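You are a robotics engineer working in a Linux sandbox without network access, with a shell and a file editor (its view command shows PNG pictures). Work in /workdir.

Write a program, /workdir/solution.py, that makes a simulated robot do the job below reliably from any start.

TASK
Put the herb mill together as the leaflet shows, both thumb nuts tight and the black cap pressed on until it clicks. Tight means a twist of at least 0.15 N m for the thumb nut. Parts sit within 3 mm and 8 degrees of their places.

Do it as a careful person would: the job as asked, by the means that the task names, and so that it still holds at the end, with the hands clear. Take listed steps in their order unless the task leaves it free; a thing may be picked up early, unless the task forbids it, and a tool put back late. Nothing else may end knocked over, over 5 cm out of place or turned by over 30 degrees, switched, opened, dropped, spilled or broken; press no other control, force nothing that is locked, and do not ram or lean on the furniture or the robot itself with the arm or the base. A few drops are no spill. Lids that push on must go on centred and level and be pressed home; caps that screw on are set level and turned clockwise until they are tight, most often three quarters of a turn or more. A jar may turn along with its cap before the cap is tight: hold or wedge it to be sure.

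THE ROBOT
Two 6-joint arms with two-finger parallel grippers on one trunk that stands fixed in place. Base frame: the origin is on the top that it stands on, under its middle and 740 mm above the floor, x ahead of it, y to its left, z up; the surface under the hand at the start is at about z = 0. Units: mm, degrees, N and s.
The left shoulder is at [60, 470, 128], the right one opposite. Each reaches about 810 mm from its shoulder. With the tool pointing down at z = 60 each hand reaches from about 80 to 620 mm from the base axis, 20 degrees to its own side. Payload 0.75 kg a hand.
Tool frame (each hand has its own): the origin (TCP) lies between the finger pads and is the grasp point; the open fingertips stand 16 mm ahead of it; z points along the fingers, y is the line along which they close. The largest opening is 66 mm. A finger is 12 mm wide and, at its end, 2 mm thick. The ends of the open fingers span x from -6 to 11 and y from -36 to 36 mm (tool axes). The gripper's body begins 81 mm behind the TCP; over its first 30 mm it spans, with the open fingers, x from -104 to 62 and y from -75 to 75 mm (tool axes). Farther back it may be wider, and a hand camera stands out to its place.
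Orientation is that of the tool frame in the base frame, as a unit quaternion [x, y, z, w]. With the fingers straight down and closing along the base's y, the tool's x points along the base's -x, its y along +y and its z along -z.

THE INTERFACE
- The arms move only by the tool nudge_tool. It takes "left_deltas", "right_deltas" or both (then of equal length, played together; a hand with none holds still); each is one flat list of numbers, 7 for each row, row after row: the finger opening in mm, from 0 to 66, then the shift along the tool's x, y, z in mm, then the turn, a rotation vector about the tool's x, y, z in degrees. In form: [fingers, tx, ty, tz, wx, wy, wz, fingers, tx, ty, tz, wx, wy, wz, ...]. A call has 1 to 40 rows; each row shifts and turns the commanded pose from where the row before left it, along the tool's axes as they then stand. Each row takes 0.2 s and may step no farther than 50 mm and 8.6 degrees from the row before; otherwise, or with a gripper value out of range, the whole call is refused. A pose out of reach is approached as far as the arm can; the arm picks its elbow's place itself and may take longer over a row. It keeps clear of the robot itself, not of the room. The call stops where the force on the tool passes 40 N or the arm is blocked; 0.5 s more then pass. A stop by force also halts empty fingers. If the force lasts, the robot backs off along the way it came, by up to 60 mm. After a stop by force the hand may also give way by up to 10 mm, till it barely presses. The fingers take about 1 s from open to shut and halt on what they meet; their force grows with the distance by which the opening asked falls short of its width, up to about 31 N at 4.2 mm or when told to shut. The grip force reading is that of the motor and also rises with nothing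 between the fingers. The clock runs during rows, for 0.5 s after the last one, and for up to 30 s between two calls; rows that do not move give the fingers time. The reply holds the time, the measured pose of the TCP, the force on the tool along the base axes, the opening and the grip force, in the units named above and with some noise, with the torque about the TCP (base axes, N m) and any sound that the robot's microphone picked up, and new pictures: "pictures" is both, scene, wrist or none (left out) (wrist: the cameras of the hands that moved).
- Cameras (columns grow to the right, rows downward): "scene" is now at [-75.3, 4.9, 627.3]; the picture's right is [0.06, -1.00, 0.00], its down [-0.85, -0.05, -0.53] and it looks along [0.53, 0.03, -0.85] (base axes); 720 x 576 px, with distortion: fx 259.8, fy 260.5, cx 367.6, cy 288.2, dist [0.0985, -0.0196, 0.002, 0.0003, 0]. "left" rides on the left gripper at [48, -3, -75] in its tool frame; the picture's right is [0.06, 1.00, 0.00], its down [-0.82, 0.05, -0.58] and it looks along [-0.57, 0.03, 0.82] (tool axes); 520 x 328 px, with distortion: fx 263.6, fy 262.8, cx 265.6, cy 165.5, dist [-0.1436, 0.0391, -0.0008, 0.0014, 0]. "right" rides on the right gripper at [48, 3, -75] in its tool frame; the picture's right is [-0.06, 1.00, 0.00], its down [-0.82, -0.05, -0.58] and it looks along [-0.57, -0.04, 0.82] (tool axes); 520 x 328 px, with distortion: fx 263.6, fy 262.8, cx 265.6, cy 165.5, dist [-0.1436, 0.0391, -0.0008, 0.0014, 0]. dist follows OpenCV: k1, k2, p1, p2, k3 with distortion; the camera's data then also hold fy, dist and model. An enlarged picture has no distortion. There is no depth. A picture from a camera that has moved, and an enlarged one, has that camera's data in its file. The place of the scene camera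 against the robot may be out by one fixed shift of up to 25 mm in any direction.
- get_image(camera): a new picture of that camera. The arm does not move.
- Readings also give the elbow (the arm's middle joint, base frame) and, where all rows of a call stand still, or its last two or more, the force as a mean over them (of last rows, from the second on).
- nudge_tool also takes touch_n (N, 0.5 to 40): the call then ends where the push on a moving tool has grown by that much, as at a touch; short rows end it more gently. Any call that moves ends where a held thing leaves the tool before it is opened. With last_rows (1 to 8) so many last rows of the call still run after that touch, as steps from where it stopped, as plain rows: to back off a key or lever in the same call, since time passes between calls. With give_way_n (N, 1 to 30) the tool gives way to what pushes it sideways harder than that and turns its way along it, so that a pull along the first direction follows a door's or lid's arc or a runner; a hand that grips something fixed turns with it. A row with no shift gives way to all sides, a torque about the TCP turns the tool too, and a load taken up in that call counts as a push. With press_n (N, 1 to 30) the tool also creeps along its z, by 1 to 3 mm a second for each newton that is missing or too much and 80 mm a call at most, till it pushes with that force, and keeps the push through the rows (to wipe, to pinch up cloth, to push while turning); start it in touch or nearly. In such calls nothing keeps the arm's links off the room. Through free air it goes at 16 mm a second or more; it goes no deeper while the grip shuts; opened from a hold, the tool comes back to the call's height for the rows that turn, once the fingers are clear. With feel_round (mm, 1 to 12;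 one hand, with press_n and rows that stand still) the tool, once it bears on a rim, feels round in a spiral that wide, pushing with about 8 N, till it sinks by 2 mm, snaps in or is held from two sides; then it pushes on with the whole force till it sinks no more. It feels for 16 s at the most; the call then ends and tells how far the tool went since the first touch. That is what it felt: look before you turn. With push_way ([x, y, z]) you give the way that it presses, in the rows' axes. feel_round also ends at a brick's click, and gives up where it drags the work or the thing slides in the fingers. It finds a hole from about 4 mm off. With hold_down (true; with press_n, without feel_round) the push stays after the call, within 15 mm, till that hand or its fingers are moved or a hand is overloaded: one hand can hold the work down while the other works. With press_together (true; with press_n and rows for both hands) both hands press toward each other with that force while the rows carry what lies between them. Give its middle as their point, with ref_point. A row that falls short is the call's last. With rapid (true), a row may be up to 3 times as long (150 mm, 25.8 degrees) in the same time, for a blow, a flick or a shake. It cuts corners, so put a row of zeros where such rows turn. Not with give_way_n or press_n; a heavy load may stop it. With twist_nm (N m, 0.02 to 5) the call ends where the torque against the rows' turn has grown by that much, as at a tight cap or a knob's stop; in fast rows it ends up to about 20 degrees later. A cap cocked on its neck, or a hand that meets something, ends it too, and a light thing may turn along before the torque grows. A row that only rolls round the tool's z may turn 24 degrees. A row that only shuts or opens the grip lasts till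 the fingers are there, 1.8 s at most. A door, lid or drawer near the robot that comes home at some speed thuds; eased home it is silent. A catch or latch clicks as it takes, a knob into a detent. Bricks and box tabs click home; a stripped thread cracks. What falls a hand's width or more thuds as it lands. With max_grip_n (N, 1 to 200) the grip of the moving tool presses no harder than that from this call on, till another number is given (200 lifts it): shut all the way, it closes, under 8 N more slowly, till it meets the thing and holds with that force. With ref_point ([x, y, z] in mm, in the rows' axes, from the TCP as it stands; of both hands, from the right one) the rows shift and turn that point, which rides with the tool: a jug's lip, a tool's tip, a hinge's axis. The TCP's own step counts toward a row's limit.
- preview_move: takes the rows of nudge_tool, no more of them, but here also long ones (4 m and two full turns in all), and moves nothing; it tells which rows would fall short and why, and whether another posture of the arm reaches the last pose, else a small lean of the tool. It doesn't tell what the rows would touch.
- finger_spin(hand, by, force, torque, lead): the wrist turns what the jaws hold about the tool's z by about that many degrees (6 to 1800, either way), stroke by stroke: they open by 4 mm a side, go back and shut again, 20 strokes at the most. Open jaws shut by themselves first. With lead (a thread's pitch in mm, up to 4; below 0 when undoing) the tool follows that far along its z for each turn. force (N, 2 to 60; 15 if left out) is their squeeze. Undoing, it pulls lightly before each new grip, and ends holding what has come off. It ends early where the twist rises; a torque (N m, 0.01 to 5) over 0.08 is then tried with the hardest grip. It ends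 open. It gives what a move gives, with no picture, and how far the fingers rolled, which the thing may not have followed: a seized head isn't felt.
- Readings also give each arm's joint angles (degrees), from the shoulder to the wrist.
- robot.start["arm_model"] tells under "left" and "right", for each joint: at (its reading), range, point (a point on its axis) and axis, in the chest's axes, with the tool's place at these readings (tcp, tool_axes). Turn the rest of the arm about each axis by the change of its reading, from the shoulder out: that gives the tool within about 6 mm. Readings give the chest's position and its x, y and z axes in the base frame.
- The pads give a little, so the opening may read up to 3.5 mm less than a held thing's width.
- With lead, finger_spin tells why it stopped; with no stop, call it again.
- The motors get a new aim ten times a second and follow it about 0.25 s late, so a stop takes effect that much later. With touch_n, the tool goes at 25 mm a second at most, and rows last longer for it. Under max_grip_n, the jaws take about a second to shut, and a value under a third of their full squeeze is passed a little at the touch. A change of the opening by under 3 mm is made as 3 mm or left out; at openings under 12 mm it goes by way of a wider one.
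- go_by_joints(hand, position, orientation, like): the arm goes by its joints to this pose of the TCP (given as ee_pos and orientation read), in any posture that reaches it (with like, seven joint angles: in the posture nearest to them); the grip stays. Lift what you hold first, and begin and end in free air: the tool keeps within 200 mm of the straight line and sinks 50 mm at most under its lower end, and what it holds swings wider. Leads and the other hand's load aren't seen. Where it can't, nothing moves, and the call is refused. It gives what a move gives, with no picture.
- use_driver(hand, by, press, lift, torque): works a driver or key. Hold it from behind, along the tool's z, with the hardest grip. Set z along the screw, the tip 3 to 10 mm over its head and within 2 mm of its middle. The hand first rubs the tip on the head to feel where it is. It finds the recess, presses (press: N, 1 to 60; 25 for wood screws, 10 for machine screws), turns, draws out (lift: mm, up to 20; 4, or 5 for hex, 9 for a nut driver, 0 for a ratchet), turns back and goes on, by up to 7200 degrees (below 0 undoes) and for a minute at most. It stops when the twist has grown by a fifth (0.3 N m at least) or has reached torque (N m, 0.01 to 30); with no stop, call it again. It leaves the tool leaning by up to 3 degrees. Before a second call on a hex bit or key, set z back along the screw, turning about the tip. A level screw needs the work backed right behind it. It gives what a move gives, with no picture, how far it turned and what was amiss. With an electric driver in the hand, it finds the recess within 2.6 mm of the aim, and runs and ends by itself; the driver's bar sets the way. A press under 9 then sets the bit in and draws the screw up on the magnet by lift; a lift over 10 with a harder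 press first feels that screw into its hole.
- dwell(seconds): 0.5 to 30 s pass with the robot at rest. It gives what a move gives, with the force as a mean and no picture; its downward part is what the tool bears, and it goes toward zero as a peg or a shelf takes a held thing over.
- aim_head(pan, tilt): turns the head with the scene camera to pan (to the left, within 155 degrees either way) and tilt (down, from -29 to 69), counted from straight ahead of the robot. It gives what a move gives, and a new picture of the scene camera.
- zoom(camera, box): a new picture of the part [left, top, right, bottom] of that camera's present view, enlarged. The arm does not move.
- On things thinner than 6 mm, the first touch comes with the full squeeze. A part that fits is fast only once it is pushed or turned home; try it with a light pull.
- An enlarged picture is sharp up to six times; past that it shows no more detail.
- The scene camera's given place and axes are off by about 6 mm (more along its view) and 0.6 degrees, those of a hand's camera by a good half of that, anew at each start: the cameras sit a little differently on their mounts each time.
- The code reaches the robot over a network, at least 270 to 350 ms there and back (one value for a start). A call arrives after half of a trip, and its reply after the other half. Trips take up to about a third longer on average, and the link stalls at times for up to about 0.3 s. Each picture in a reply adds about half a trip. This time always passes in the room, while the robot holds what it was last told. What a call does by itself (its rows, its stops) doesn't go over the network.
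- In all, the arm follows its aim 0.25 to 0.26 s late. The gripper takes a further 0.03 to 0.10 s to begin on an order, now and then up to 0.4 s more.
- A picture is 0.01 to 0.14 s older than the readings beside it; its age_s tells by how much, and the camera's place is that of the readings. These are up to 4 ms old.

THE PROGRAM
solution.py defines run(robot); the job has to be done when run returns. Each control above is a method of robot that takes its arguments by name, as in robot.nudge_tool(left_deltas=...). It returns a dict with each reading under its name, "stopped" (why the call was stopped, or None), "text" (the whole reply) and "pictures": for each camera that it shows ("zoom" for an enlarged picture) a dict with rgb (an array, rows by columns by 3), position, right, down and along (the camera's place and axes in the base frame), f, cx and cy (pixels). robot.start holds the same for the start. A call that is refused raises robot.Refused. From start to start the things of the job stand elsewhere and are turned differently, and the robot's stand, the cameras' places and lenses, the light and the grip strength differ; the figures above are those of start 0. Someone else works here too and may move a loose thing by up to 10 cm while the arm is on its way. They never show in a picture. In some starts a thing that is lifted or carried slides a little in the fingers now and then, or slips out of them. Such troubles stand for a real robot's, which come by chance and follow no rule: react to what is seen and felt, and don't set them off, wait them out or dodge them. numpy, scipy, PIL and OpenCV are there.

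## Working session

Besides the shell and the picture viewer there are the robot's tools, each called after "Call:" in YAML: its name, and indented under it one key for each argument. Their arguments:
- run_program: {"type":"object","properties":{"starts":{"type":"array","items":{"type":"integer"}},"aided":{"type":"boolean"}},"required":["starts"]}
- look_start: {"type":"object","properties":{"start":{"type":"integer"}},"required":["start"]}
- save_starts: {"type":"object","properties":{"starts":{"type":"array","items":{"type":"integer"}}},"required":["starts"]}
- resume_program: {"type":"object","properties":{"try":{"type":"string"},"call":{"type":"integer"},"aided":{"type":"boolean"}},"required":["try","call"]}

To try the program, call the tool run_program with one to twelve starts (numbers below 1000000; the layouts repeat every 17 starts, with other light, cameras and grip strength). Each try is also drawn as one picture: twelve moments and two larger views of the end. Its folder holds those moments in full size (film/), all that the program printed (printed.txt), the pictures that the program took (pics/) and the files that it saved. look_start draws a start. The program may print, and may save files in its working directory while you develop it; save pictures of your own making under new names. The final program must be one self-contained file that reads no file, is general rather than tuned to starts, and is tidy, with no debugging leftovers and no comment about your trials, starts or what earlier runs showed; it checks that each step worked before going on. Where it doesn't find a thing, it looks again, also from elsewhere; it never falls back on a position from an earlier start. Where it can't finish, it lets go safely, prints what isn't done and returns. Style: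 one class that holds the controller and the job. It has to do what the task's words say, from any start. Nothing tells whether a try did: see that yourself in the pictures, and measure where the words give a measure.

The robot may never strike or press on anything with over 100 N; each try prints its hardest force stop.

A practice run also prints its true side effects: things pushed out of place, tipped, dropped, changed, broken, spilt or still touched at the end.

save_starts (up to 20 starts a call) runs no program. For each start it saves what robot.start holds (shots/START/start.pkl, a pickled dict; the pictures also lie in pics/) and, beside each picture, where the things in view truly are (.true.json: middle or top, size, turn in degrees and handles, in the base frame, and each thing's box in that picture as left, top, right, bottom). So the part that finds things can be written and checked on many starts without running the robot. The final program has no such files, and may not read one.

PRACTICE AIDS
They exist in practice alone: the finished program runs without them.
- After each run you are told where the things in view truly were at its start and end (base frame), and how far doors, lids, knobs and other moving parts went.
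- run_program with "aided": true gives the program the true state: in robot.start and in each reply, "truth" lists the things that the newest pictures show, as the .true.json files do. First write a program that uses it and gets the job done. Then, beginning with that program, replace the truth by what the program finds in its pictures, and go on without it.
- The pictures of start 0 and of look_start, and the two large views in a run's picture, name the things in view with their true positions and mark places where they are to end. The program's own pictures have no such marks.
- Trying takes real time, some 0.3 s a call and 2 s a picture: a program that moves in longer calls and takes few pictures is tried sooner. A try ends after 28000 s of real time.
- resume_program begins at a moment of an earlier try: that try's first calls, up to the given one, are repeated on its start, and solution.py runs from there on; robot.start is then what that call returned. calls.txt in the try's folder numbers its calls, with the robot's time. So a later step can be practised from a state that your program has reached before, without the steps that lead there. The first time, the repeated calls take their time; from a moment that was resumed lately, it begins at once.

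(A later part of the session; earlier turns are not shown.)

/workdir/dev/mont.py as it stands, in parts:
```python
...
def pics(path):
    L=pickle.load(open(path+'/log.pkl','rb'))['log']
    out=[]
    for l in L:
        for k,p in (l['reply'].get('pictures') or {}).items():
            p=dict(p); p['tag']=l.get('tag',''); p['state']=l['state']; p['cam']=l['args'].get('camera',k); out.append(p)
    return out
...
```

```bash
cd /workdir; ls; ls dev runs; wc -l dev/*.py; cat dev/core.py
```

```text
dev
m.png
pics
runs
sheet.py
sheet0.png
sheet1.png
shots
solution.py
start0
dev:
__pycache__
arm.py
ba.py
ba0.py
core.py
kin.py
lib.py
models.py
mont.py
mv.pkl
mv2.pkl
mv3.pkl
parts0.pkl
parts0.py
t1.py
t2.py
t3.py
t4.py
t5.py
t6.py
t7.py
t8.py

runs:
001_start0
003_start0
004_start0
004_start2
005_start0
006_start0
007_start0
   37 dev/arm.py
   18 dev/ba.py
   26 dev/ba0.py
  145 dev/core.py
   27 dev/kin.py
   52 dev/lib.py
   13 dev/models.py
   21 dev/mont.py
   30 dev/parts0.py
   23 dev/t1.py
   11 dev/t2.py
   13 dev/t3.py
   22 dev/t4.py
   11 dev/t5.py
   37 dev/t6.py
   19 dev/t7.py
    9 dev/t8.py
  514 total
import numpy as np, cv2
from types import SimpleNamespace as Record
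from scipy.spatial.transform import Rotation
UP=np.array([0.,0,1])
def turn(v):
    return cv2.Rodrigues(np.radians(np.asarray(v,float)))[0]
def rotvec(R):
    return Rotation.from_matrix(R[:3,:3]).as_rotvec(degrees=True)
def frame(p=(0,0,0),R=None):
    T=np.eye(4); T[:3,3]=p
    if R is not None: T[:3,:3]=R
    return T
def inverse(T):
    return frame(-T[:3,:3].T@T[:3,3],T[:3,:3].T)
def carry(T,P): return np.asarray(P,float)@T[:3,:3].T+T[:3,3]
def unit(v): return v/(np.linalg.norm(v,axis=-1,keepdims=True)+1e-12)
def shifted(T,x):
    "world-axes shift x[:3], turn x[3:] about own origin"
    return frame(T[:3,3]+x[:3],turn(x[3:6])@T[:3,:3])
def lathe(profile,at=(0,0),sides=40,phase=0):
    a=np.radians(phase+np.arange(sides)*360/sides)
    return np.array([np.c_[at[0]+r*np.cos(a),at[1]+r*np.sin(a),np.full(sides,z)] for r,z in profile])
def rect(x0,x1,y0,y1,z): return [(x0,y0,z),(x1,y0,z),(x1,y1,z),(x0,y1,z)]
def prism(outline,z0,z1):
    o=np.asarray(outline,float); m=np.tile(o.mean(0),(len(o),1))
    return np.array([np.c_[p,np.full(len(o),z)] for p,z in((m,z0),(o,z0),(o,z1),(m,z1))])
def block(x0,x1,y0,y1,z0,z1): return prism([(x0,y0),(x1,y0),(x1,y1),(x0,y1)],z0,z1)
def solid(lofts,spacing=1.5,counts=None):
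    faces,normals,E=[],[],[]
    for li,rings in enumerate(lofts):
        rings=np.asarray(rings,float); nxt=np.roll(rings,-1,1)
        quad=np.stack([rings[:-1],nxt[:-1],nxt[1:],rings[1:]],2)
        n=unit(np.cross(quad[:,:,2]-quad[:,:,0],quad[:,:,3]-quad[:,:,1]))
        faces.append(quad.reshape(-1,4,3)); normals.append(n.reshape(-1,3))
        below=np.concatenate([n[-1:] if np.allclose(rings[0],rings[-1]) else -n[:1],n[:-1]])
        E.append(np.stack([rings[:-1],nxt[:-1],below,n],2).reshape(-1,4,3))
        E.append(np.stack([rings[:-1],rings[1:],np.roll(n,1,1),n],2).reshape(-1,4,3))
    E=np.concatenate(E); L=np.linalg.norm(E[:,1]-E[:,0],axis=1)
    if counts is None: counts=np.where((L>1e-6)&(np.sum(E[:,2]*E[:,3],1)<0.99999),np.maximum(1,np.round(L/spacing)),0).astype(int)
    i=np.repeat(np.arange(len(E)),counts); t=(np.arange(len(i))-np.repeat(np.cumsum(counts)-counts,counts)+.5)/counts[i]
    e=E[i]
    return Record(faces=np.concatenate(faces),normals=np.concatenate(normals),points=e[:,0]+(e[:,1]-e[:,0])*t[:,None],
        along=unit(e[:,1]-e[:,0]),n1=e[:,2],n2=e[:,3],crease=np.sum(e[:,2]*e[:,3],1)<np.cos(np.radians(28)),length=L[i]/counts[i],counts=counts)
def hidden(shape,eye,P,slack=0.25):
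    front=np.sum((eye-shape.faces[:,0])*shape.normals,1)>0
    F=(shape.faces[front]-eye).astype(np.float32); n=shape.normals[front].astype(np.float32); D=(P-eye).astype(np.float32)
    hit=D@n.T-np.sum(F[:,0]*n,1)<-slack
    for k in range(4): hit&=D@np.cross(F[:,k],F[:,(k+1)%4]).T<=1e-3
    return hit.any(1)
def make_view(pic):
    R=np.array([pic['right'],pic['down'],pic['along']],float).T; u,_,v=np.linalg.svd(R)
    rgb=pic['rgb']
    return Record(rgb=rgb,tone=np.log(cv2.GaussianBlur(rgb.astype(np.float32),(0,0),0.9)+25),T=frame(pic['position'],u@v),f=np.array([pic['f'],pic.get('fy',pic['f'])]),
        c=np.array([pic['cx'],pic['cy']]),dist=np.array(pic['dist'],float) if 'dist' in pic else None,size=np.array(rgb.shape[1::-1]))
HALF=0.0
def project(view,P):
    n=P[...,:2]/np.maximum(P[...,2:],1.0)
    if view.dist is not None:
        k1,k2,p1,p2=view.dist[:4]; x,y=n[...,0],n[...,1]; r=np.minimum(x*x+y*y,2.5); s=1+k1*r+k2*r*r
        n=np.stack([x*s+2*p1*x*y+p2*(r+2*x*x),y*s+p1*(r+2*y*y)+2*p2*x*y],-1)
    return n*view.f+view.c-HALF
def outline(view,cam,shape,T,others=(),margin=3):
    "indices of the shape's edge points that the camera sees"
    eye=carry(inverse(T),cam[:3,3]); d=eye-shape.points
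    a,b=np.sum(d*shape.n1,1)>0,np.sum(d*shape.n2,1)>0
    i=np.flatnonzero((a!=b)|(shape.crease&a))
    Pc=carry(inverse(cam)@T,shape.points[i]); uv=project(view,Pc)
    i=i[(Pc[:,2]>15)&np.all((uv>margin)&(uv<view.size-1-margin),1)]
    i=i[~hidden(shape,eye,shape.points[i])]
    for s,S in others:
        i=i[~hidden(s,carry(inverse(S),cam[:3,3]),carry(inverse(S)@T,shape.points[i]))]
    return i
def sample(img,uv):
    uv=uv.astype(np.float32)
    return cv2.remap(img,uv[...,0],uv[...,1],cv2.INTER_LINEAR,borderMode=cv2.BORDER_REPLICATE)
def edge_search(view,M,P,D,reach):
    uv=project(view,carry(M,P)); t=project(view,carry(M,P+D*0.5))-uv; fore=np.linalg.norm(t,axis=1)*2; t=unit(t); n=np.c_[-t[:,1],t[:,0]]
    s=np.arange(-reach-2,reach+3.)
    prof=sum(sample(view.tone,uv[:,None]+s[:,None]*n[:,None]+k*t[:,None]) for k in(-1.5,0,1.5))/3
    g=np.linalg.norm(prof[:,2:]-prof[:,:-2],axis=2)/2
    lo,mid,hi=g[:,:-2],g[:,1:-1],g[:,2:]
    peak=(mid>lo)&(mid>=hi)
    off=s[2:-2]+np.clip(0.5*(lo-hi)/np.minimum(lo-2*mid+hi,-1e-9),-.5,.5)
    strength=np.where(peak,np.clip((mid-0.012)/0.05,0,1),0)
    return uv,n,off,strength,fore
def draw(view,cam,items,scale=1,col=(255,0,255)):
    im=cv2.resize(view.rgb,None,fx=scale,fy=scale,interpolation=cv2.INTER_CUBIC)
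    for k,(s,T) in enumerate(items):
        i=outline(view,cam,s,T,items[:k]+items[k+1:])
        for u,v in (project(view,carry(inverse(cam)@T,s.points[i]))+.5)*scale-.5:
            im[int(round(v)),int(round(u))]=col
    return im
def edge_maps(view,slack):
    key=('maps',slack)
    if not hasattr(view,'cache'): view.cache={}
    if key not in view.cache:
        gx,gy=(cv2.Sobel(view.tone,cv2.CV_32F,*d)/8 for d in((1,0),(0,1)))
        xx,xy,yy=(gx*gx).sum(2),(gx*gy).sum(2),(gy*gy).sum(2)
        size=np.sqrt(xx+yy); a=0.5*np.arctan2(2*xy,xx-yy); pure=np.hypot(xx-yy,2*xy)/(xx+yy+1e-9)
        s=np.clip((size-0.012)/0.05,0,1)*pure
        disc=cv2.getStructuringElement(cv2.MORPH_ELLIPSE,(2*slack+1,)*2)
        maps=[cv2.GaussianBlur(cv2.dilate((s*np.cos(a-k*np.pi/8)**8).astype(np.float32),disc),(0,0),0.5+slack/2) for k in range(8)]
        view.cache[key]=np.array([m-0.5*maps[(k+4)%8] for k,m in enumerate(maps)])
    return view.cache[key]
def slide(view,M,shape,i,reach,slack):
    i=i[::max(1,len(i)//250)]
    uv=project(view,carry(M,shape.points[i])); t=project(view,carry(M,shape.points[i]+shape.along[i]*.5))-uv
    w=np.linalg.norm(t,axis=1)*shape.length[i]; w/=w.sum()
    bins=np.round(np.arctan2(t[:,0],-t[:,1])*8/np.pi).astype(int)%8
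    maps=np.pad(edge_maps(view,slack),((0,0),(reach,reach),(reach,reach)))
    score=np.zeros((2*reach+1,)*2,np.float32)
    for (u,v),b,k in zip(np.round(uv).astype(int),bins,w): score+=np.float32(k)*maps[b,v:v+2*reach+1,u:u+2*reach+1]
    return score
def aim_camera(view,cam,shape,T,reach,rolls=(-6,-3,0,3,6),others=()):
    i=outline(view,cam,shape,T,others); best=(-1,cam)
    d=unit(carry(T,shape.points[i]).mean(0)-cam[:3,3])
    for a in rolls:
        c=frame(cam[:3,3],turn(d*a)@cam[:3,:3])
        i=outline(view,c,shape,T,others)
        s=slide(view,inverse(c)@T,shape,i,reach,4); v,u=np.unravel_index(s.argmax(),s.shape)
        if s.max()>best[0]:
            dc=c[:3,:3].T@d; e=unit(np.r_[dc[:2]/dc[2]+(np.array([u,v])-reach)/view.f,1])
            best=(s.max(),frame(c[:3,3],c[:3,:3]@turn(np.degrees(np.cross(e,dc)))))
    return best
def match(view,M,shape,i,reach):
    uv,n,off,st,fore=edge_search(view,M,shape.points[i],shape.along[i],int(np.ceil(reach*2)))
    like=st*np.exp(-0.5*(off/reach)**2); k=like.argmax(1); r=np.arange(len(k))
    w=np.minimum(fore*shape.length[i],6)/6
    return uv+n*off[r,k][:,None],n,like[r,k]*w,np.sum(w*np.max(st*(np.abs(off)<1.5),1))/max(w.sum(),1e-9)
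def fit(pairs,x,sigma,reaches=(10,6,4,2.5,1.5,1.5),x0=None):
    "pairs(x) -> list of (view, cam, shape, T, others)"
    x=np.array(x,float); sigma=np.array(sigma,float); x0=x.copy() if x0 is None else x0; seen=None
    for n,reach in enumerate(reaches):
        now=pairs(x)
        if n%3==0: seen=[outline(*p) for p in now]
        found=[match(v,inverse(c)@T,s,i,reach) if len(i) else None for (v,c,s,T,_),i in zip(now,seen)]
        if not any(found): return x,[0]*len(now),np.diag(sigma**2)
        def res(x): return np.concatenate([np.sum((project(v,carry(inverse(c)@T,s.points[i]))-m[0])*m[1],1) for (v,c,s,T,_),i,m in zip(pairs(x),seen,found) if m])
        w0=np.concatenate([m[2] for m in found if m]); r=res(x)
        J=np.stack([(res(x+1e-2*e)-r)/1e-2 for e in np.eye(len(x))],1); dx=np.zeros(len(x))
        for _ in range(4):
            w=w0/(1+((r+J@dx)/(0.4*reach))**2)/4
            H=J.T@(J*w[:,None])+np.diag(sigma**-2); dx=-np.linalg.solve(H,J.T@(w*r)+(x-x0)/sigma**2)
        x=x+dx
    return x,[m[3] if m else 0 for m in found],np.linalg.inv(H)
```

```bash
cd /workdir; cat dev/arm.py dev/lib.py dev/models.py dev/parts0.py dev/mont.py
```

```text
from core import *
L6=199.7; UA=np.array([59.55,300.]); FA=300.
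R0=np.array([[0,0,1.],[0,1,0],[-1,0,0]])
SH={'left':np.array([60,470,128.]),'right':np.array([60,-470,128.])}; SG={'left':-1,'right':1}
LIM=np.array([[-170,170],[-98,66],[10,172],[-165,165],[-100,120],[-168,168.]])
def fk(h,q,full=False):
    s=SG[h]; R=np.eye(3); p=SH[h].copy(); P=[];A=[]
    for ax,a,link in (((0,0,s),q[0],(0,0,0)),((0,1,0),q[1],(59.55,0,300)),((0,1,0),q[2]-90,(200,0,0)),((s,0,0),q[3],(100,0,0)),((0,1,0),q[4],(104.7,0,0)),((s,0,0),q[5],(95,0,0))):
        P.append(p); A.append(R@ax); R=R@turn(np.array(ax)*a); p=p+R@link
    T=frame(p,R@R0)
    return (T,np.array(P),np.array(A)) if full else T
def ik(h,T):
    s=SG[h]; w=T[:3,3]-L6*T[:3,2]-SH[h]; az=np.degrees(np.arctan2(w[1],w[0])); r=np.hypot(w[0],w[1]); d=np.linalg.norm(w); a=np.linalg.norm(UA)
    c=(a*a+d*d-FA*FA)/(2*a*d)
    if abs(c)>1: return None
    up=np.arctan2(w[2],r)+np.arccos(c); q2=np.degrees(np.arctan2(UA[1],UA[0])-up)
    pitch=-np.degrees(np.arctan2(w[2]-a*np.sin(up),r-a*np.cos(up)))
    M=(turn([0,0,az])@turn([0,pitch,0])).T@T[:3,:3]@R0.T
    q4,q5,q6=np.degrees([np.arctan2(M[1,0],-M[2,0]),np.arccos(np.clip(M[0,0],-1,1)),np.arctan2(M[0,1],M[0,2])])
    return np.array([s*az,q2,pitch-q2+90,s*q4,q5,s*q6])
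def ok(h,T):
    q=ik(h,T); return q is not None and np.all(q>LIM[:,0]) and np.all(q<LIM[:,1]) and abs(q[3])<100 and q[4]>15
def joints(st,h): return np.array(st[h+'_joint angles'])[[0,1,3,4,5,6]]
def readpose(st,h): return frame(st[h+'_ee_pos'],Rotation.from_quat(st[h+'_orientation']).as_matrix())
if __name__=='__main__':
    for h in SH:
        q=np.array([30,10,70,20,80,-40.]); print(ik(h,fk(h,q)))
    import pickle
    for s in range(5):
        st=pickle.load(open(f'/workdir/shots/{s}/start.pkl','rb'))
        for h in SH:
            T=readpose(st,h); v=make_view(st['pictures'][h]); C=inverse(T)@v.T
            print(h,np.round(ik(h,T)-joints(st,h),2),np.round(C[:3,3],1),np.round(C[:3,2],3),v.f,v.c)
def grav(h,q):
    T,P,A=fk(h,q,True)
    pts=[(1,0.8,P[1]+(P[2]-P[1])*0.75),(2,0.32,(P[2]+P[3])/2),(3,0.41,(P[3]+P[4])/2),(4,0.12,P[4]+(P[5]-P[4])*.45),(5,0.75,carry(T,[-8,0,-95]))]
    return np.array([sum(m*9.81e-3*A[j]@np.cross(c-P[j],-UP) for k,m,c in pts if k>=j) for j in range(6)])
import numpy as np, pickle, cv2, time
from scipy.spatial.transform import Rotation as Rot
from PIL import Image
def rv(v): return Rot.from_rotvec(np.asarray(v,float),degrees=True).as_matrix()
def vr(R): return Rot.from_matrix(R).as_rotvec(degrees=True)
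DOWN=np.diag([-1.,1,-1])
def ori(yaw=0,pitch=0,roll=0):
    "pitch>0: fingers lean forward (toward tool -x)"
    return rv([0,0,yaw])@rv([0,-pitch,0])@rv([roll,0,0])@DOWN
class Dev:
    def __init__(s,robot):
        s.r=robot; s.last=robot.start; s.log=[]; s.n=0
        s.cmd={h:s.pose(h) for h in('left','right')}
        s.grip={h:66. if s.last[h+'_gripper_width']>60 else 0. for h in('left','right')}
    def pose(s,h): return np.array(s.last[h+'_ee_pos'],float),Rot.from_quat(s.last[h+'_orientation']).as_matrix()
    def call(s,name,**k):
        t=time.time(); r=getattr(s.r,name)(**k); s.n+=1
        if 'left_ee_pos' in r: s.last=r
        s.log.append(dict(name=name,args=k,reply=r,dt=time.time()-t,cmd={h:(c[0].copy(),c[1].copy()) for h,c in s.cmd.items()},state={k:v for k,v in s.last.items() if k!='pictures'}))
        return r
    def rows(s,h,p,R,step=30,astep=7,n=None):
        p0,R0=s.cmd[h]; p=np.array(p,float); w=vr(R0.T@R)
        n=n or max(1,int(np.ceil(max(np.linalg.norm(p-p0)/step,np.linalg.norm(w)/astep))))
        out=[]
        for i in range(n):
            Ri=R0@rv(w*i/n); out.append([s.grip[h],*(Ri.T@(p-p0)/n),*(w/n)])
        s.cmd[h]=(p,R); return out
    def go(s,h,p,R=None,step=30,astep=7,still=0,**k):
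        R=s.cmd[h][1] if R is None else R
        rows=s.rows(h,p,R,step,astep)+[[s.grip[h],0,0,0,0,0,0]]*still
        for i in range(0,len(rows),40):
            r=s.call('nudge_tool',**{h+'_deltas':[float(x) for row in rows[i:i+40] for x in row]},**k)
            if r['stopped']: print('STOP',r['stopped']); break
        return r
    def fingers(s,h,g,**k):
        s.grip[h]=g; return s.call('nudge_tool',**{h+'_deltas':[g,0,0,0,0,0,0]},**k)
    def err(s,h):
        p,R=s.pose(h); c,C=s.cmd[h]
        return np.round(p-c,1),np.round(vr(R@C.T),2)
    def img(s,cam,tag=''):
        r=s.call('get_image',camera=cam); s.log[-1]['tag']=tag; return r['pictures'][cam]
    def zoom(s,cam,box,tag=''):
        r=s.call('zoom',camera=cam,box=[float(b) for b in box]); s.log[-1]['tag']=tag; return r['pictures']['zoom']
    def save(s,name='log.pkl'):
        pickle.dump(dict(start=s.r.start,log=s.log),open(name,'wb'))
def ray(pic,uv):
    uv=np.atleast_2d(np.array(uv,float))
    K=np.array([[pic['f'],0,pic['cx']],[0,pic.get('fy',pic['f']),pic['cy']],[0,0,1]])
    n=cv2.undistortPoints(uv[:,None],K,np.array(pic.get('dist',[0,0,0,0,0]),float))[:,0]
    return n[:,:1]*pic['right']+n[:,1:]*pic['down']+pic['along']
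def onplane(pic,uv,z):
    d=ray(pic,uv); c=np.array(pic['position']); return c+d*((z-c[2])/d[:,2])[:,None]
from core import *
MILL=dict(a=53,b=75,h=66,t=8,so=26.5,si=23.5,sh=74,ch=1.2,lr=19,lz=66,br=8,bz=66,bh=3.5,bc=1.2,s=58,pr=8.5,pr2=7.5,ph=73,sr=3,st=86,bx0=-77,bx1=55,by=55,bt=8,wx0=-45,wx1=45,wy0=30,wy1=45,lin=50,tx=12,ty=76,tz=3,ox=0,lx=-45)
def mill(g):
    g=Record(**g)
    c=np.arctan2(75,53); ang=np.r_[np.linspace(-c,c,13)[:-1],np.linspace(c,np.pi-c,9)[:-1]]; ang=np.r_[ang,ang+np.pi]; u=np.c_[np.cos(ang),np.sin(ang)]
    rim=u/np.max(np.abs(u)/[53,75],1)[:,None]*[g.a/53,g.b/75]+[g.ox,0]
    R=lambda r,z:np.c_[u*r,np.full(len(u),z)]; E=lambda z:np.c_[rim,np.full(len(u),z)]
    L=[[R(g.lr,g.h-g.t),E(g.h-g.t),E(g.h),R(g.so,g.h),R(g.so,g.sh),R(g.si+g.ch,g.sh),R(g.si,g.sh-g.ch),R(g.si,g.lz),R(g.lr,g.lz),R(g.lr,g.h-g.t)],
       block(g.bx0,g.bx1,-g.by,g.by,0,g.bt),block(-g.tx,g.tx,-g.ty,g.ty,0,g.tz),
       block(g.wx0,g.wx1,g.wy0,g.wy1,g.bt,g.h-g.t),block(g.wx0,g.wx1,-g.wy1,-g.wy0,g.bt,g.h-g.t),block(g.lx,g.lx+8,-g.wy0,g.wy0,g.lin,g.h-g.t),
       lathe([(g.br,50),(g.br,g.bz),(g.bh+g.bc,g.bz),(g.bh,g.bz-g.bc),(g.bh,50)],sides=32)]
    for y in(-g.s,g.s): L.append(lathe([(g.pr,g.h),(g.pr2,g.ph),(g.sr,g.ph),(g.sr,g.st-.6),(g.sr-.6,g.st),(0,g.st)],(0,y),24))
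    return L
from core import *
def lying(rings): return rings[...,[2,0,1]]
def tray(x0,x1,y,h,f,b,w,fl):
    o=lambda z:rect(x0,x1,-y,y,z); i=lambda z:rect(x0+f,x1-b,-y+w,y-w,z); m=lambda z:[((x0+x1)/2,0,z)]*4
    return np.array([m(0),o(0),o(h),i(h),i(fl),m(fl)],float)
def stadium(l,r,n=8):
    a=np.linspace(-np.pi/2,np.pi/2,n+1); e=np.c_[l+r*np.cos(a),r*np.sin(a)]; return np.r_[e,-e]
G={}
B={}
def part(name,**g):
    def deco(f): G[name]=g; B[name]=lambda g:f(Record(**g)); return f
    return deco
@part('ring',r=23,h=20,c=.8,r1=18,r2=13,z2=12,r3=16.5)
def _(g): return [lathe([(g.r3,0),(g.r,0),(g.r,g.h-g.c),(g.r-g.c,g.h),(g.r1,g.h),(g.r2,g.z2),(g.r3,0)])]
@part('lid',r=37,t=3,rb=13,h=15,c=.8,rh=5.5)
def _(g): return [lathe([(g.rh,0),(g.r,0),(g.r,g.t),(g.rb,g.t),(g.rb,g.h-g.c),(g.rb-g.c,g.h),(g.rh,g.h),(g.rh,0)])]
@part('collar',r=17,h=10,rh=5.4,c=1)
def _(g): return [lathe([(g.rh,0),(g.r,0),(g.r,g.h),(g.rh+g.c,g.h),(g.rh,g.h-g.c),(g.rh,0)])]
@part('nut',r=12,h=14,rh=3.3,c=.4)
def _(g): return [lathe([(g.rh,0),(g.r,0),(g.r,g.h-g.c),(g.r-g.c,g.h),(g.rh,g.h),(g.rh,0)])]
@part('cap',r=9,h=15,z=12,rt=5.3)
def _(g): return [lathe([(0,0),(g.r,0),(g.r,g.z),(g.rt,g.h),(0,g.h)])]
@part('rest',a=32,h=22,rh=4.5)
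def _(g): return [block(-g.a,g.a,-g.a,g.a,0,g.h),lathe([(g.rh+.01,g.h+.01),(g.rh,g.h+.01),(g.rh,g.h-5)])]
@part('hopper',rs=27,zs=12,rn=23,zn=16,r=36,z=42,h=48,ri=33.5,rb=9.5,rh=5.3,zb=36,hb=48,w=2,hw=48,zw=42,e=60,re=9.5,t=5,rhe=3.7)
def _(g): return [lathe([(g.rs-3,0),(g.rs,0),(g.rs,g.zs),(g.rn,g.zn),(g.r,g.z),(g.r,g.h),(g.ri,g.h),(g.ri,g.z),(g.rn-3,g.zn),(g.rs-3,0)]),
    lathe([(g.rh,g.zb),(g.rb,g.zb),(g.rb,g.hb),(g.rh,g.hb),(g.rh,g.zb)],sides=24),block(g.rb-1,g.ri+1,-g.w,g.w,g.zw,g.hw),block(-g.ri-1,1-g.rb,-g.w,g.w,g.zw,g.hw)]+\
    [prism((np.r_[stadium(g.e,g.re)[:9],[(g.rs-3,g.re),(g.rs-3,-g.re)]])*s,0,g.t) for s in(1,-1)]+[lathe([(g.rhe+.01,g.t+.01),(g.rhe,g.t+.01),(g.rhe,0)],(s*g.e,0),20) for s in(1,-1)]
@part('box',x0=-37,x1=52.5,y=27,h=38,f=9,b=4,w=4,fl=3,yf=29,hf=38,rk=8,k0=-52.5,k1=-43,rn=4,zk=19)
def _(g): return [tray(g.x0+g.f-1,g.x1,g.y,g.h,.99,g.b,g.w,g.fl),block(g.x0,g.x0+g.f,-g.yf,g.yf,0,g.hf),lying(lathe([(0,g.k0),(g.rk,g.k0),(g.rk,g.k1),(g.rn,g.k1),(g.rn,g.x0)],(0,g.zk),20))]
import sys,pickle,numpy as np,cv2
from PIL import Image
def pics(path):
    L=pickle.load(open(path+'/log.pkl','rb'))['log']
    out=[]
    for l in L:
        for k,p in (l['reply'].get('pictures') or {}).items():
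            p=dict(p); p['tag']=l.get('tag',''); p['state']=l['state']; p['cam']=l['args'].get('camera',k); out.append(p)
    return out
def mont(ims,name,cols=3,w=None,labels=None):
    ims=[np.ascontiguousarray(i) for i in ims]
    if w: ims=[cv2.resize(i,(w,int(round(i.shape[0]*w/i.shape[1]))),interpolation=cv2.INTER_AREA if w<i.shape[1] else cv2.INTER_CUBIC) for i in ims]
    H=max(i.shape[0] for i in ims); W=max(i.shape[1] for i in ims)
    rows=-(-len(ims)//cols); o=np.zeros((rows*H,cols*W,3),np.uint8)
    for k,i in enumerate(ims):
        y,x=k//cols*H,k%cols*W; o[y:y+i.shape[0],x:x+i.shape[1]]=i if i.ndim==3 else i[...,None]
        if labels: cv2.putText(o,str(labels[k]),(x+3,y+14),0,0.5,(255,255,0),1)
    Image.fromarray(o).save(name)
if __name__=='__main__':
    P=[p for p in pics(sys.argv[1]) if any(p['tag'].startswith(t) for t in sys.argv[2].split(','))]
    mont([p['rgb'] for p in P],'/workdir/m.png',int(sys.argv[3]) if len(sys.argv)>3 else 3,int(sys.argv[4]) if len(sys.argv)>4 else None,[p['tag'] for p in P])
```

View /workdir/start0/pics/000_scene.png

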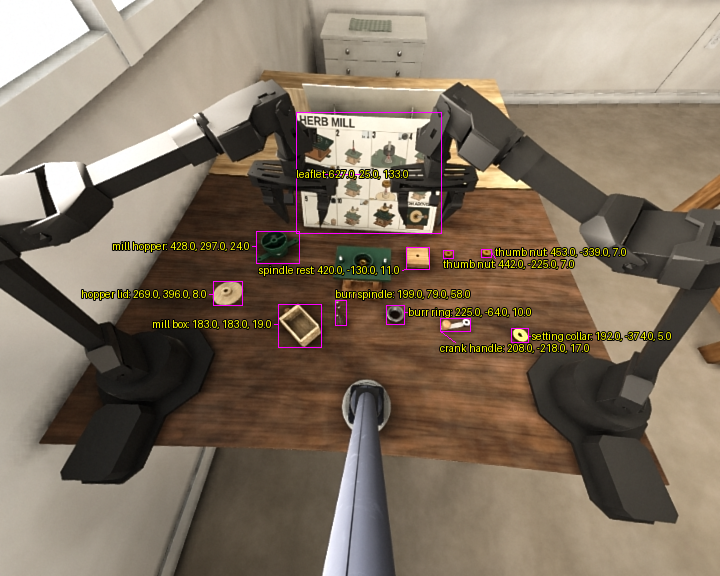

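```bash
cd /workdir; cat solution.py; cat dev/ba.py dev/t4.py dev/t6.py dev/t7.py; python3 -c "
import sys; sys.path.insert(0,'dev')
from mont import *
for r in ('runs/003_start0','runs/006_start0'):
    print(r,[p['tag'] for p in pics(r)])
"; cat shots/0/pics/000_scene.true.json | head -c 3500
```

```text
import sys; sys.path.insert(0,'/workdir/dev')
from lib import *
from arm import *
np.set_printoptions(precision=1,suppress=True,linewidth=160)
def run(robot):
    d=Dev(robot); rng=np.random.default_rng(0)
    d.go('right',[280,-330,250],ori(0))
    h='left'; R=ori(-55,20); P=np.array([350,40,180.])
    d.go(h,P+[0,0,30],R)
    for k in range(3):
        goal=P+rng.uniform(-8,8,3); d.go(h,goal)
        for i in range(4):
            e=d.pose(h)[0]-goal; print(k,i,e,vr(d.pose(h)[1]@R.T),d.err(h)[0],d.last[h+'_contact_force'])
            d.go(h,d.cmd[h][0]-e)
    print('steps')
    for ax in range(3):
        p0=d.pose(h)[0]; out=[]
        for s in [1]*5+[-1]*7:
            d.go(h,d.cmd[h][0]+np.eye(3)[ax]*s*.7); out.append(d.pose(h)[0]-p0)
        print(np.array(out).T)
    print('dither')
    for k in range(5):
        goal=P+rng.uniform(-8,8,3); rows=d.rows(h,goal,R)
        for a,t in zip(np.linspace(3,0,10),np.arange(10)*2.4): rows+=d.rows(h,goal+a*np.array([np.cos(t),np.sin(t),np.cos(1.7*t)]),R)
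        d.call('nudge_tool',left_deltas=[float(x) for r in rows for x in r]); print(d.err(h),d.last[h+'_contact_force'])
    r=d.call('dwell',seconds=2); print(d.err(h))
    print('touch'); d.fingers(h,0); d.go(h,[320,60,85]); print(d.err(h))
    r=d.go(h,[320,60,50],step=3,touch_n=4); print(d.pose(h)[0],r[h+'_contact_force'],r['text'][-330:]); d.cmd[h]=d.pose(h)
    for i in range(6):
        r=d.go(h,d.cmd[h][0]-[0,0,1.5],still=2); print(d.pose(h)[0],d.err(h),r[h+'_contact_force'])
    d.go(h,[320,60,120]); print(d.err(h))
    d.save()
from core import *
def bundle(build,g,free,views,cams,reaches=(4,3,2,2,1.5,1.5,1.5),others=None,csig=(20,20,20,5,5,5),verbose=True):
    g=dict(g); cams=list(cams); n=len(free); g0=dict(g)
    for reach in reaches:
        S=solid(build(g)); dP=[(solid(build({**g,k:g[k]+.01}),counts=S.counts).points-S.points)/.01 for k in free]
        H=np.eye(n)/25; b=np.array([(g[k]-g0[k])/25 for k in free]); back=[]; Q=[]
        for j,(v,c) in enumerate(zip(views,cams)):
            i=outline(v,c,S,np.eye(4),others[j] if others else ()); tgt,nn,w,q=match(v,inverse(c),S,i,reach); Q.append(q)
            f=lambda c,P:np.sum((project(v,carry(inverse(c),P))-tgt)*nn,1)
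            P=S.points[i]; r=f(c,P); w=w/(1+(r/(.4*reach))**2)
            A=np.stack([(f(c,P+.01*d[i])-r)/.01 for d in dP],1); B=np.stack([(f(shifted(c,e*.01),P)-r)/.01 for e in np.eye(6)],1)
            BB=np.linalg.inv(B.T@(B*w[:,None])+np.diag(1/np.array(csig,float)**2)); AB=A.T@(B*w[:,None]); Br=B.T@(w*r)
            H+=A.T@(A*w[:,None])-AB@BB@AB.T; b+=A.T@(w*r)-AB@BB@Br; back.append((BB,AB,Br))
        d=-np.linalg.solve(H,b)
        for k,x in zip(free,d): g[k]+=x
        cams=[shifted(c,-BB@(Br+AB.T@d)) for c,(BB,AB,Br) in zip(cams,back)]
    if verbose: print(' '.join(f'{k}={g[k]:.2f}±{s:.2f}' for k,s in zip(free,np.sqrt(np.diag(np.linalg.inv(H))))),'q',np.round(np.mean(Q),2))
    return g,cams,Q
from arm import *
import pickle
from scipy.optimize import least_squares
np.set_printoptions(precision=2,suppress=True,linewidth=160)
g,out=pickle.load(open('mv3.pkl','rb'))
def grav(h,q):
    T,P,A=fk(h,q,True)
    pts=[(1,0.8,P[1]+(P[2]-P[1])*0.75),(2,0.32,(P[2]+P[3])/2),(3,0.41,(P[3]+P[4])/2),(4,0.12,P[4]+(P[5]-P[4])*.45),(5,0.75,carry(T,[-8,0,-95]))]
    return np.array([sum(m*9.81e-3*A[j]@np.cross(c-P[j],-UP) for k,m,c in pts if k>=j) for j in range(6)])
for run in('004_start0','004_start2'):
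  O=[o for o in out if o['run']==run and o['tag'][0]=='r' and o['q']>.62]; h='right'
  Q=[ik(h,readpose(o['state'],h)) for o in O]; G=[grav(h,q) for q in Q]
  mount=inverse(readpose(O[0]['state'],h))@O[0]['read']
  for name,sig in (('offsets',[10]*3+[2]*6+[3,3,3,.5,.5,.5]+[1e-4]*6),('flex',[10]*3+[2]*6+[3,3,3,.5,.5,.5]+[1]*6)):
    def pred(x,q,t): return fk(h,q+x[3:9]+x[15:21]*t)@frame(x[9:12],turn(x[12:15]))@mount
    def errs(x): return [np.r_[(o['cam'][:3,3]+[351,30,0]+x[:3])-(p:=pred(x,q,t))[:3,3],rotvec(o['cam']@inverse(p))] for o,q,t in zip(O,Q,G)]
    W=[np.linalg.cholesky(np.linalg.inv(o['cov']+np.diag([.3,.3,.3,.1,.1,.1])**2)).T for o in O]
    s=least_squares(lambda x:np.r_[np.concatenate([w@e for w,e in zip(W,errs(x))]),x/sig],np.zeros(21))
    x=s.x; print(run,name,'cost %.0f'%s.cost,len(O),'mill',x[:3],'off',x[3:9],'mount',x[9:15],'flex',x[15:]); E=np.array(errs(x)); print('  rms',E.std(0))
  for o,q,t,e in zip(O,Q,G,E):
    qt=ik(h,frame([351,30,0]+x[:3])@o['cam']@inverse(frame(x[9:12],turn(x[12:15]))@mount))
    print(o['tag'],'%.2f'%o['q'],e,qt-q,t[1:5])
from arm import *
from mont import *
np.set_printoptions(precision=2,suppress=True,linewidth=160)
P={p['tag']:p for p in pics('/workdir/runs/006_start0')}
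names=['a0','a1','t0','b0','b1','g','t1','t2','y0']; G0=np.array([-4,6,2,-17,17,1,11,11,0.])
cnt={}
def fingers(g,w):
    a0,a1,t0,b0,b1,gap,t1,t2,y0=g
    tip=np.array([(a0,0,16),(a1,0,16),(a1,t0,16),(a0,t0,16)]); mid=np.array([(b0,gap,-14),(b1,gap,-14),(b1,t1,-14),(b0,t2,-14)])
    L=np.array([[mid.mean(0)]*4,mid,tip,[tip.mean(0)]*4])+[0,w/2+y0,0]
    S=solid([L,(L*[1,-1,1])[:,::-1]],0.7,cnt.get(0)); cnt[0]=S.counts
    S.crease&=S.points[:,2]>-13.9
    k=S.points[:,2]>-13.9
    for a in('points','along','n1','n2','crease','length'): setattr(S,a,getattr(S,a)[k])
    return S
own=[(t,make_view(P[t])) for t in P if t.startswith('oz')]
ext=[(t,make_view(P[t])) for t in P if t.startswith('gripZ')]
H={'l':'left','r':'right'}
M={h:inverse(readpose(P[f'oz{h}66']['state'],H[h]))@make_view(P[f'oz{h}66']).T for h in 'lr'}
I=np.eye(4)
for h in 'lr':
    v=make_view(P[f'oz{h}40']); print(h,P[f'oz{h}40']['state'][H[h]+'_gripper_width'],[P[f'oz{h}{g}']['state'][H[h]+'_gripper_width'] for g in(66,15,0)])
M0=dict(M)
E=[]
for t,v in ext:
    c=inverse(readpose(P[t]['state'],'left'))@v.T; sc,c=aim_camera(v,c,fingers(G0,P[t]['state']['left_gripper_width']),I,120); E.append(c)
def pairs(x):
    out=[]
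    for t,v in own:
        h=t[2]; k=9+6*(h=='r'); out.append((v,shifted(M[h],x[k:k+6]),fingers(x[:9],P[t]['state'][H[h]+'_gripper_width']),I,()))
    for j,(t,v) in enumerate(ext):
        out.append((v,shifted(E[j],x[21+6*j:27+6*j]),fingers(x[:9],P[t]['state']['left_gripper_width']),I,()))
    return out
x0=np.r_[G0,np.zeros(36)]
x,q,C=fit(pairs,x0,[3]*8+[.5]+[3,3,3,.4,.4,1]*2+[8,8,8,3,3,3]*4,(25,20,15,12,10,8,6,5,4,3,2,2,1.5,1.5))
print(dict(zip(names,np.round(x[:9],2))),np.sqrt(np.diag(C))[:21]); print(x[9:].reshape(-1,6),np.round(q,2))
mont([draw(v,c,[(s,T)]) for v,c,s,T,_ in pairs(x)],'/workdir/m.png',3,520)
from arm import *
from mont import *
from parts0 import *
from ba import *
import json
np.set_printoptions(precision=2,suppress=True,linewidth=160)
P=pics('/workdir/runs/006_start0')
truth={t['name'].split()[-1]:t for t in json.load(open('/workdir/shots/0/pics/000_scene.true.json'))['things']}
ims=[]; res={}
for name,fixed in (('ring',('r','h','r3')),('lid',('r','h')),('collar',('r','h')),('nut',('r','h')),('cap',('r','h')),('hopper',('e','h','zb','zw')),('box',('x1','k0','hf','fl'))):
    ps=[p for p in P if p['tag'].startswith('p_'+name)][-3 if name=='hopper' else -2:]; t=truth[name]
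    T=frame([*t['centre'][:2],0],turn([0,0,t['yaw']+(90 if name=='box' else 0)])); S=solid(B[name](G[name]),.7); V=[make_view(p) for p in ps]; C=[]
    if name=='box': T=frame(T[:3,3],turn([0,0,t['yaw']+90]))
    for v in V:
        sc,c=aim_camera(v,v.T,S,T,130)
        x,q,_=fit(lambda x:[(v,shifted(c,x),S,T,())],np.zeros(6),[8,8,8,2,2,2],(16,12,10,8,6,5,4,3)); C.append(inverse(T)@shifted(c,x))
    print(name,end=' '); g,C,Q=bundle(B[name],G[name],[k for k in G[name] if k not in fixed],V,C,(8,8,6,6,5,4,4,3,3,2,2,1.5),csig=(2,2,2,.5,.5,.5)); res[name]=g
    S=solid(B[name](g),.5); ims+=[draw(v,c,[(S,np.eye(4))]) for v,c in zip(V,C)]
mont(ims,'/workdir/m.png',3,520); pickle.dump(res,open('parts0.pkl','wb'))
runs/003_start0 ['', 'mill', 'v0', 'z0', 'v1', 'z1', 'v2', 'z2', 'v3', 'z3', 'v4', 'z4', 'v5', 'z5', 'v6', 'z6', 'v7', 'z7']
runs/006_start0 ['ownl66', 'ozl66', 'ownl40', 'ozl40', 'ownl15', 'ozl15', 'ownl0', 'ozl0', 'ownr66', 'ozr66', 'ownr40', 'ozr40', 'ownr15', 'ozr15', 'ownr0', 'ozr0', 'gripF0', 'gripZ0', 'gripF1', 'gripZ1', 'gripF2', 'gripZ2', 'gripF3', 'gripZ3', 'p_box_50', 'p_box_80', 'p_spindle_22', 'p_spindle_50', 'p_spindle_80', 'p_ring_50', 'p_ring_80', 'p_hopper_22', 'p_hopper_50', 'p_hopper_80', 'p_lid_50', 'p_lid_80', 'p_collar_50', 'p_collar_80', 'p_handle_22', 'p_handle_50', 'p_handle_80', 'p_nut_50', 'p_nut_80', 'p_nut_50', 'p_nut_80', 'p_cap_50', 'p_cap_80', 'p_rest_50', 'p_rest_80']
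{"time_s": 0.0, "things": [{"name": "mill box", "centre": [183.0, 183.0, 19.0], "size": [58.0, 105.0, 38.0], "yaw": 138.0, "tilt": 0, "foot_top_z": [0.0, 38.0], "box": [278, 304, 321, 347]}, {"name": "burr spindle", "centre": [199.0, 79.0, 58.0], "size": [30.0, 30.0, 115.0], "yaw": 59.0, "tilt": 0, "foot_top_z": [0.0, 115.0], "box": [335, 300, 346, 325]}, {"name": "burr ring", "centre": [225.0, -64.0, 10.0], "size": [46.0, 46.0, 20.0], "yaw": 167.0, "tilt": 0, "foot_top_z": [0.0, 20.0], "box": [386, 305, 404, 324]}, {"name": "mill hopper", "centre": [428.0, 297.0, 24.0], "size": [139.0, 72.0, 48.0], "yaw": 131.0, "tilt": 0, "foot_top_z": [0.0, 48.0], "handles": [[428.0, 297.0, 42.0]], "box": [256, 231, 299, 263]}, {"name": "hopper lid", "centre": [269.0, 396.0, 8.0], "size": [74.0, 74.0, 15.0], "yaw": 68.0, "tilt": 0, "foot_top_z": [0.0, 15.0], "handles": [[269.0, 396.0, 10.0]], "box": [213, 281, 242, 305]}, {"name": "setting collar", "centre": [192.0, -374.0, 5.0], "size": [34.0, 34.0, 10.0], "yaw": 9.0, "tilt": 0, "foot_top_z": [0.0, 10.0], "box": [511, 328, 528, 342]}, {"name": "crank handle", "centre": [208.0, -218.0, 17.0], "size": [77.0, 22.0, 33.0], "yaw": 106.0, "tilt": 0, "foot_top_z": [0.0, 33.0], "box": [440, 318, 470, 331]}, {"name": "thumb nut", "centre": [453.0, -339.0, 7.0], "size": [24.0, 24.0, 14.0], "yaw": -11.0, "tilt": 0, "foot_top_z": [0.0, 14.0], "box": [481, 249, 491, 257]}, {"name": "thumb nut", "centre": [442.0, -225.0, 7.0], "size": [24.0, 24.0, 14.0], "yaw": -4.0, "tilt": 0, "foot_top_z": [0.0, 14.0], "box": [443, 250, 453, 258]}, {"name": "spindle cap", "centre": [443.0, -42.0, 8.0], "size": [18.0, 18.0, 15.0], "yaw": 48.0, "tilt": 0, "foot_top_z": [0.0, 15.0]}, {"name": "spindle rest", "centre": [420.0, -130.0, 11.0], "size": [64.0, 64.0, 22.0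], "yaw": -90.0, "tilt": 0, "foot_top_z": [0.0, 22.0], "box": [406, 247, 429, 269]}, {"name": "leaflet", "centre": [627.0, 25.0, 133.0], "size": [420.0, 193.0, 265.0], "yaw": -91.0, "tilt": 0, "foot_top_z": [0.0, 265.0], "box": [296, 112, 441, 233]}]}
```

```bash
cd /workdir; python3 dev/mont.py runs/006_start0 p_spindle,p_handle,p_box,p_nut 3 520
```

```text
(no output)
```

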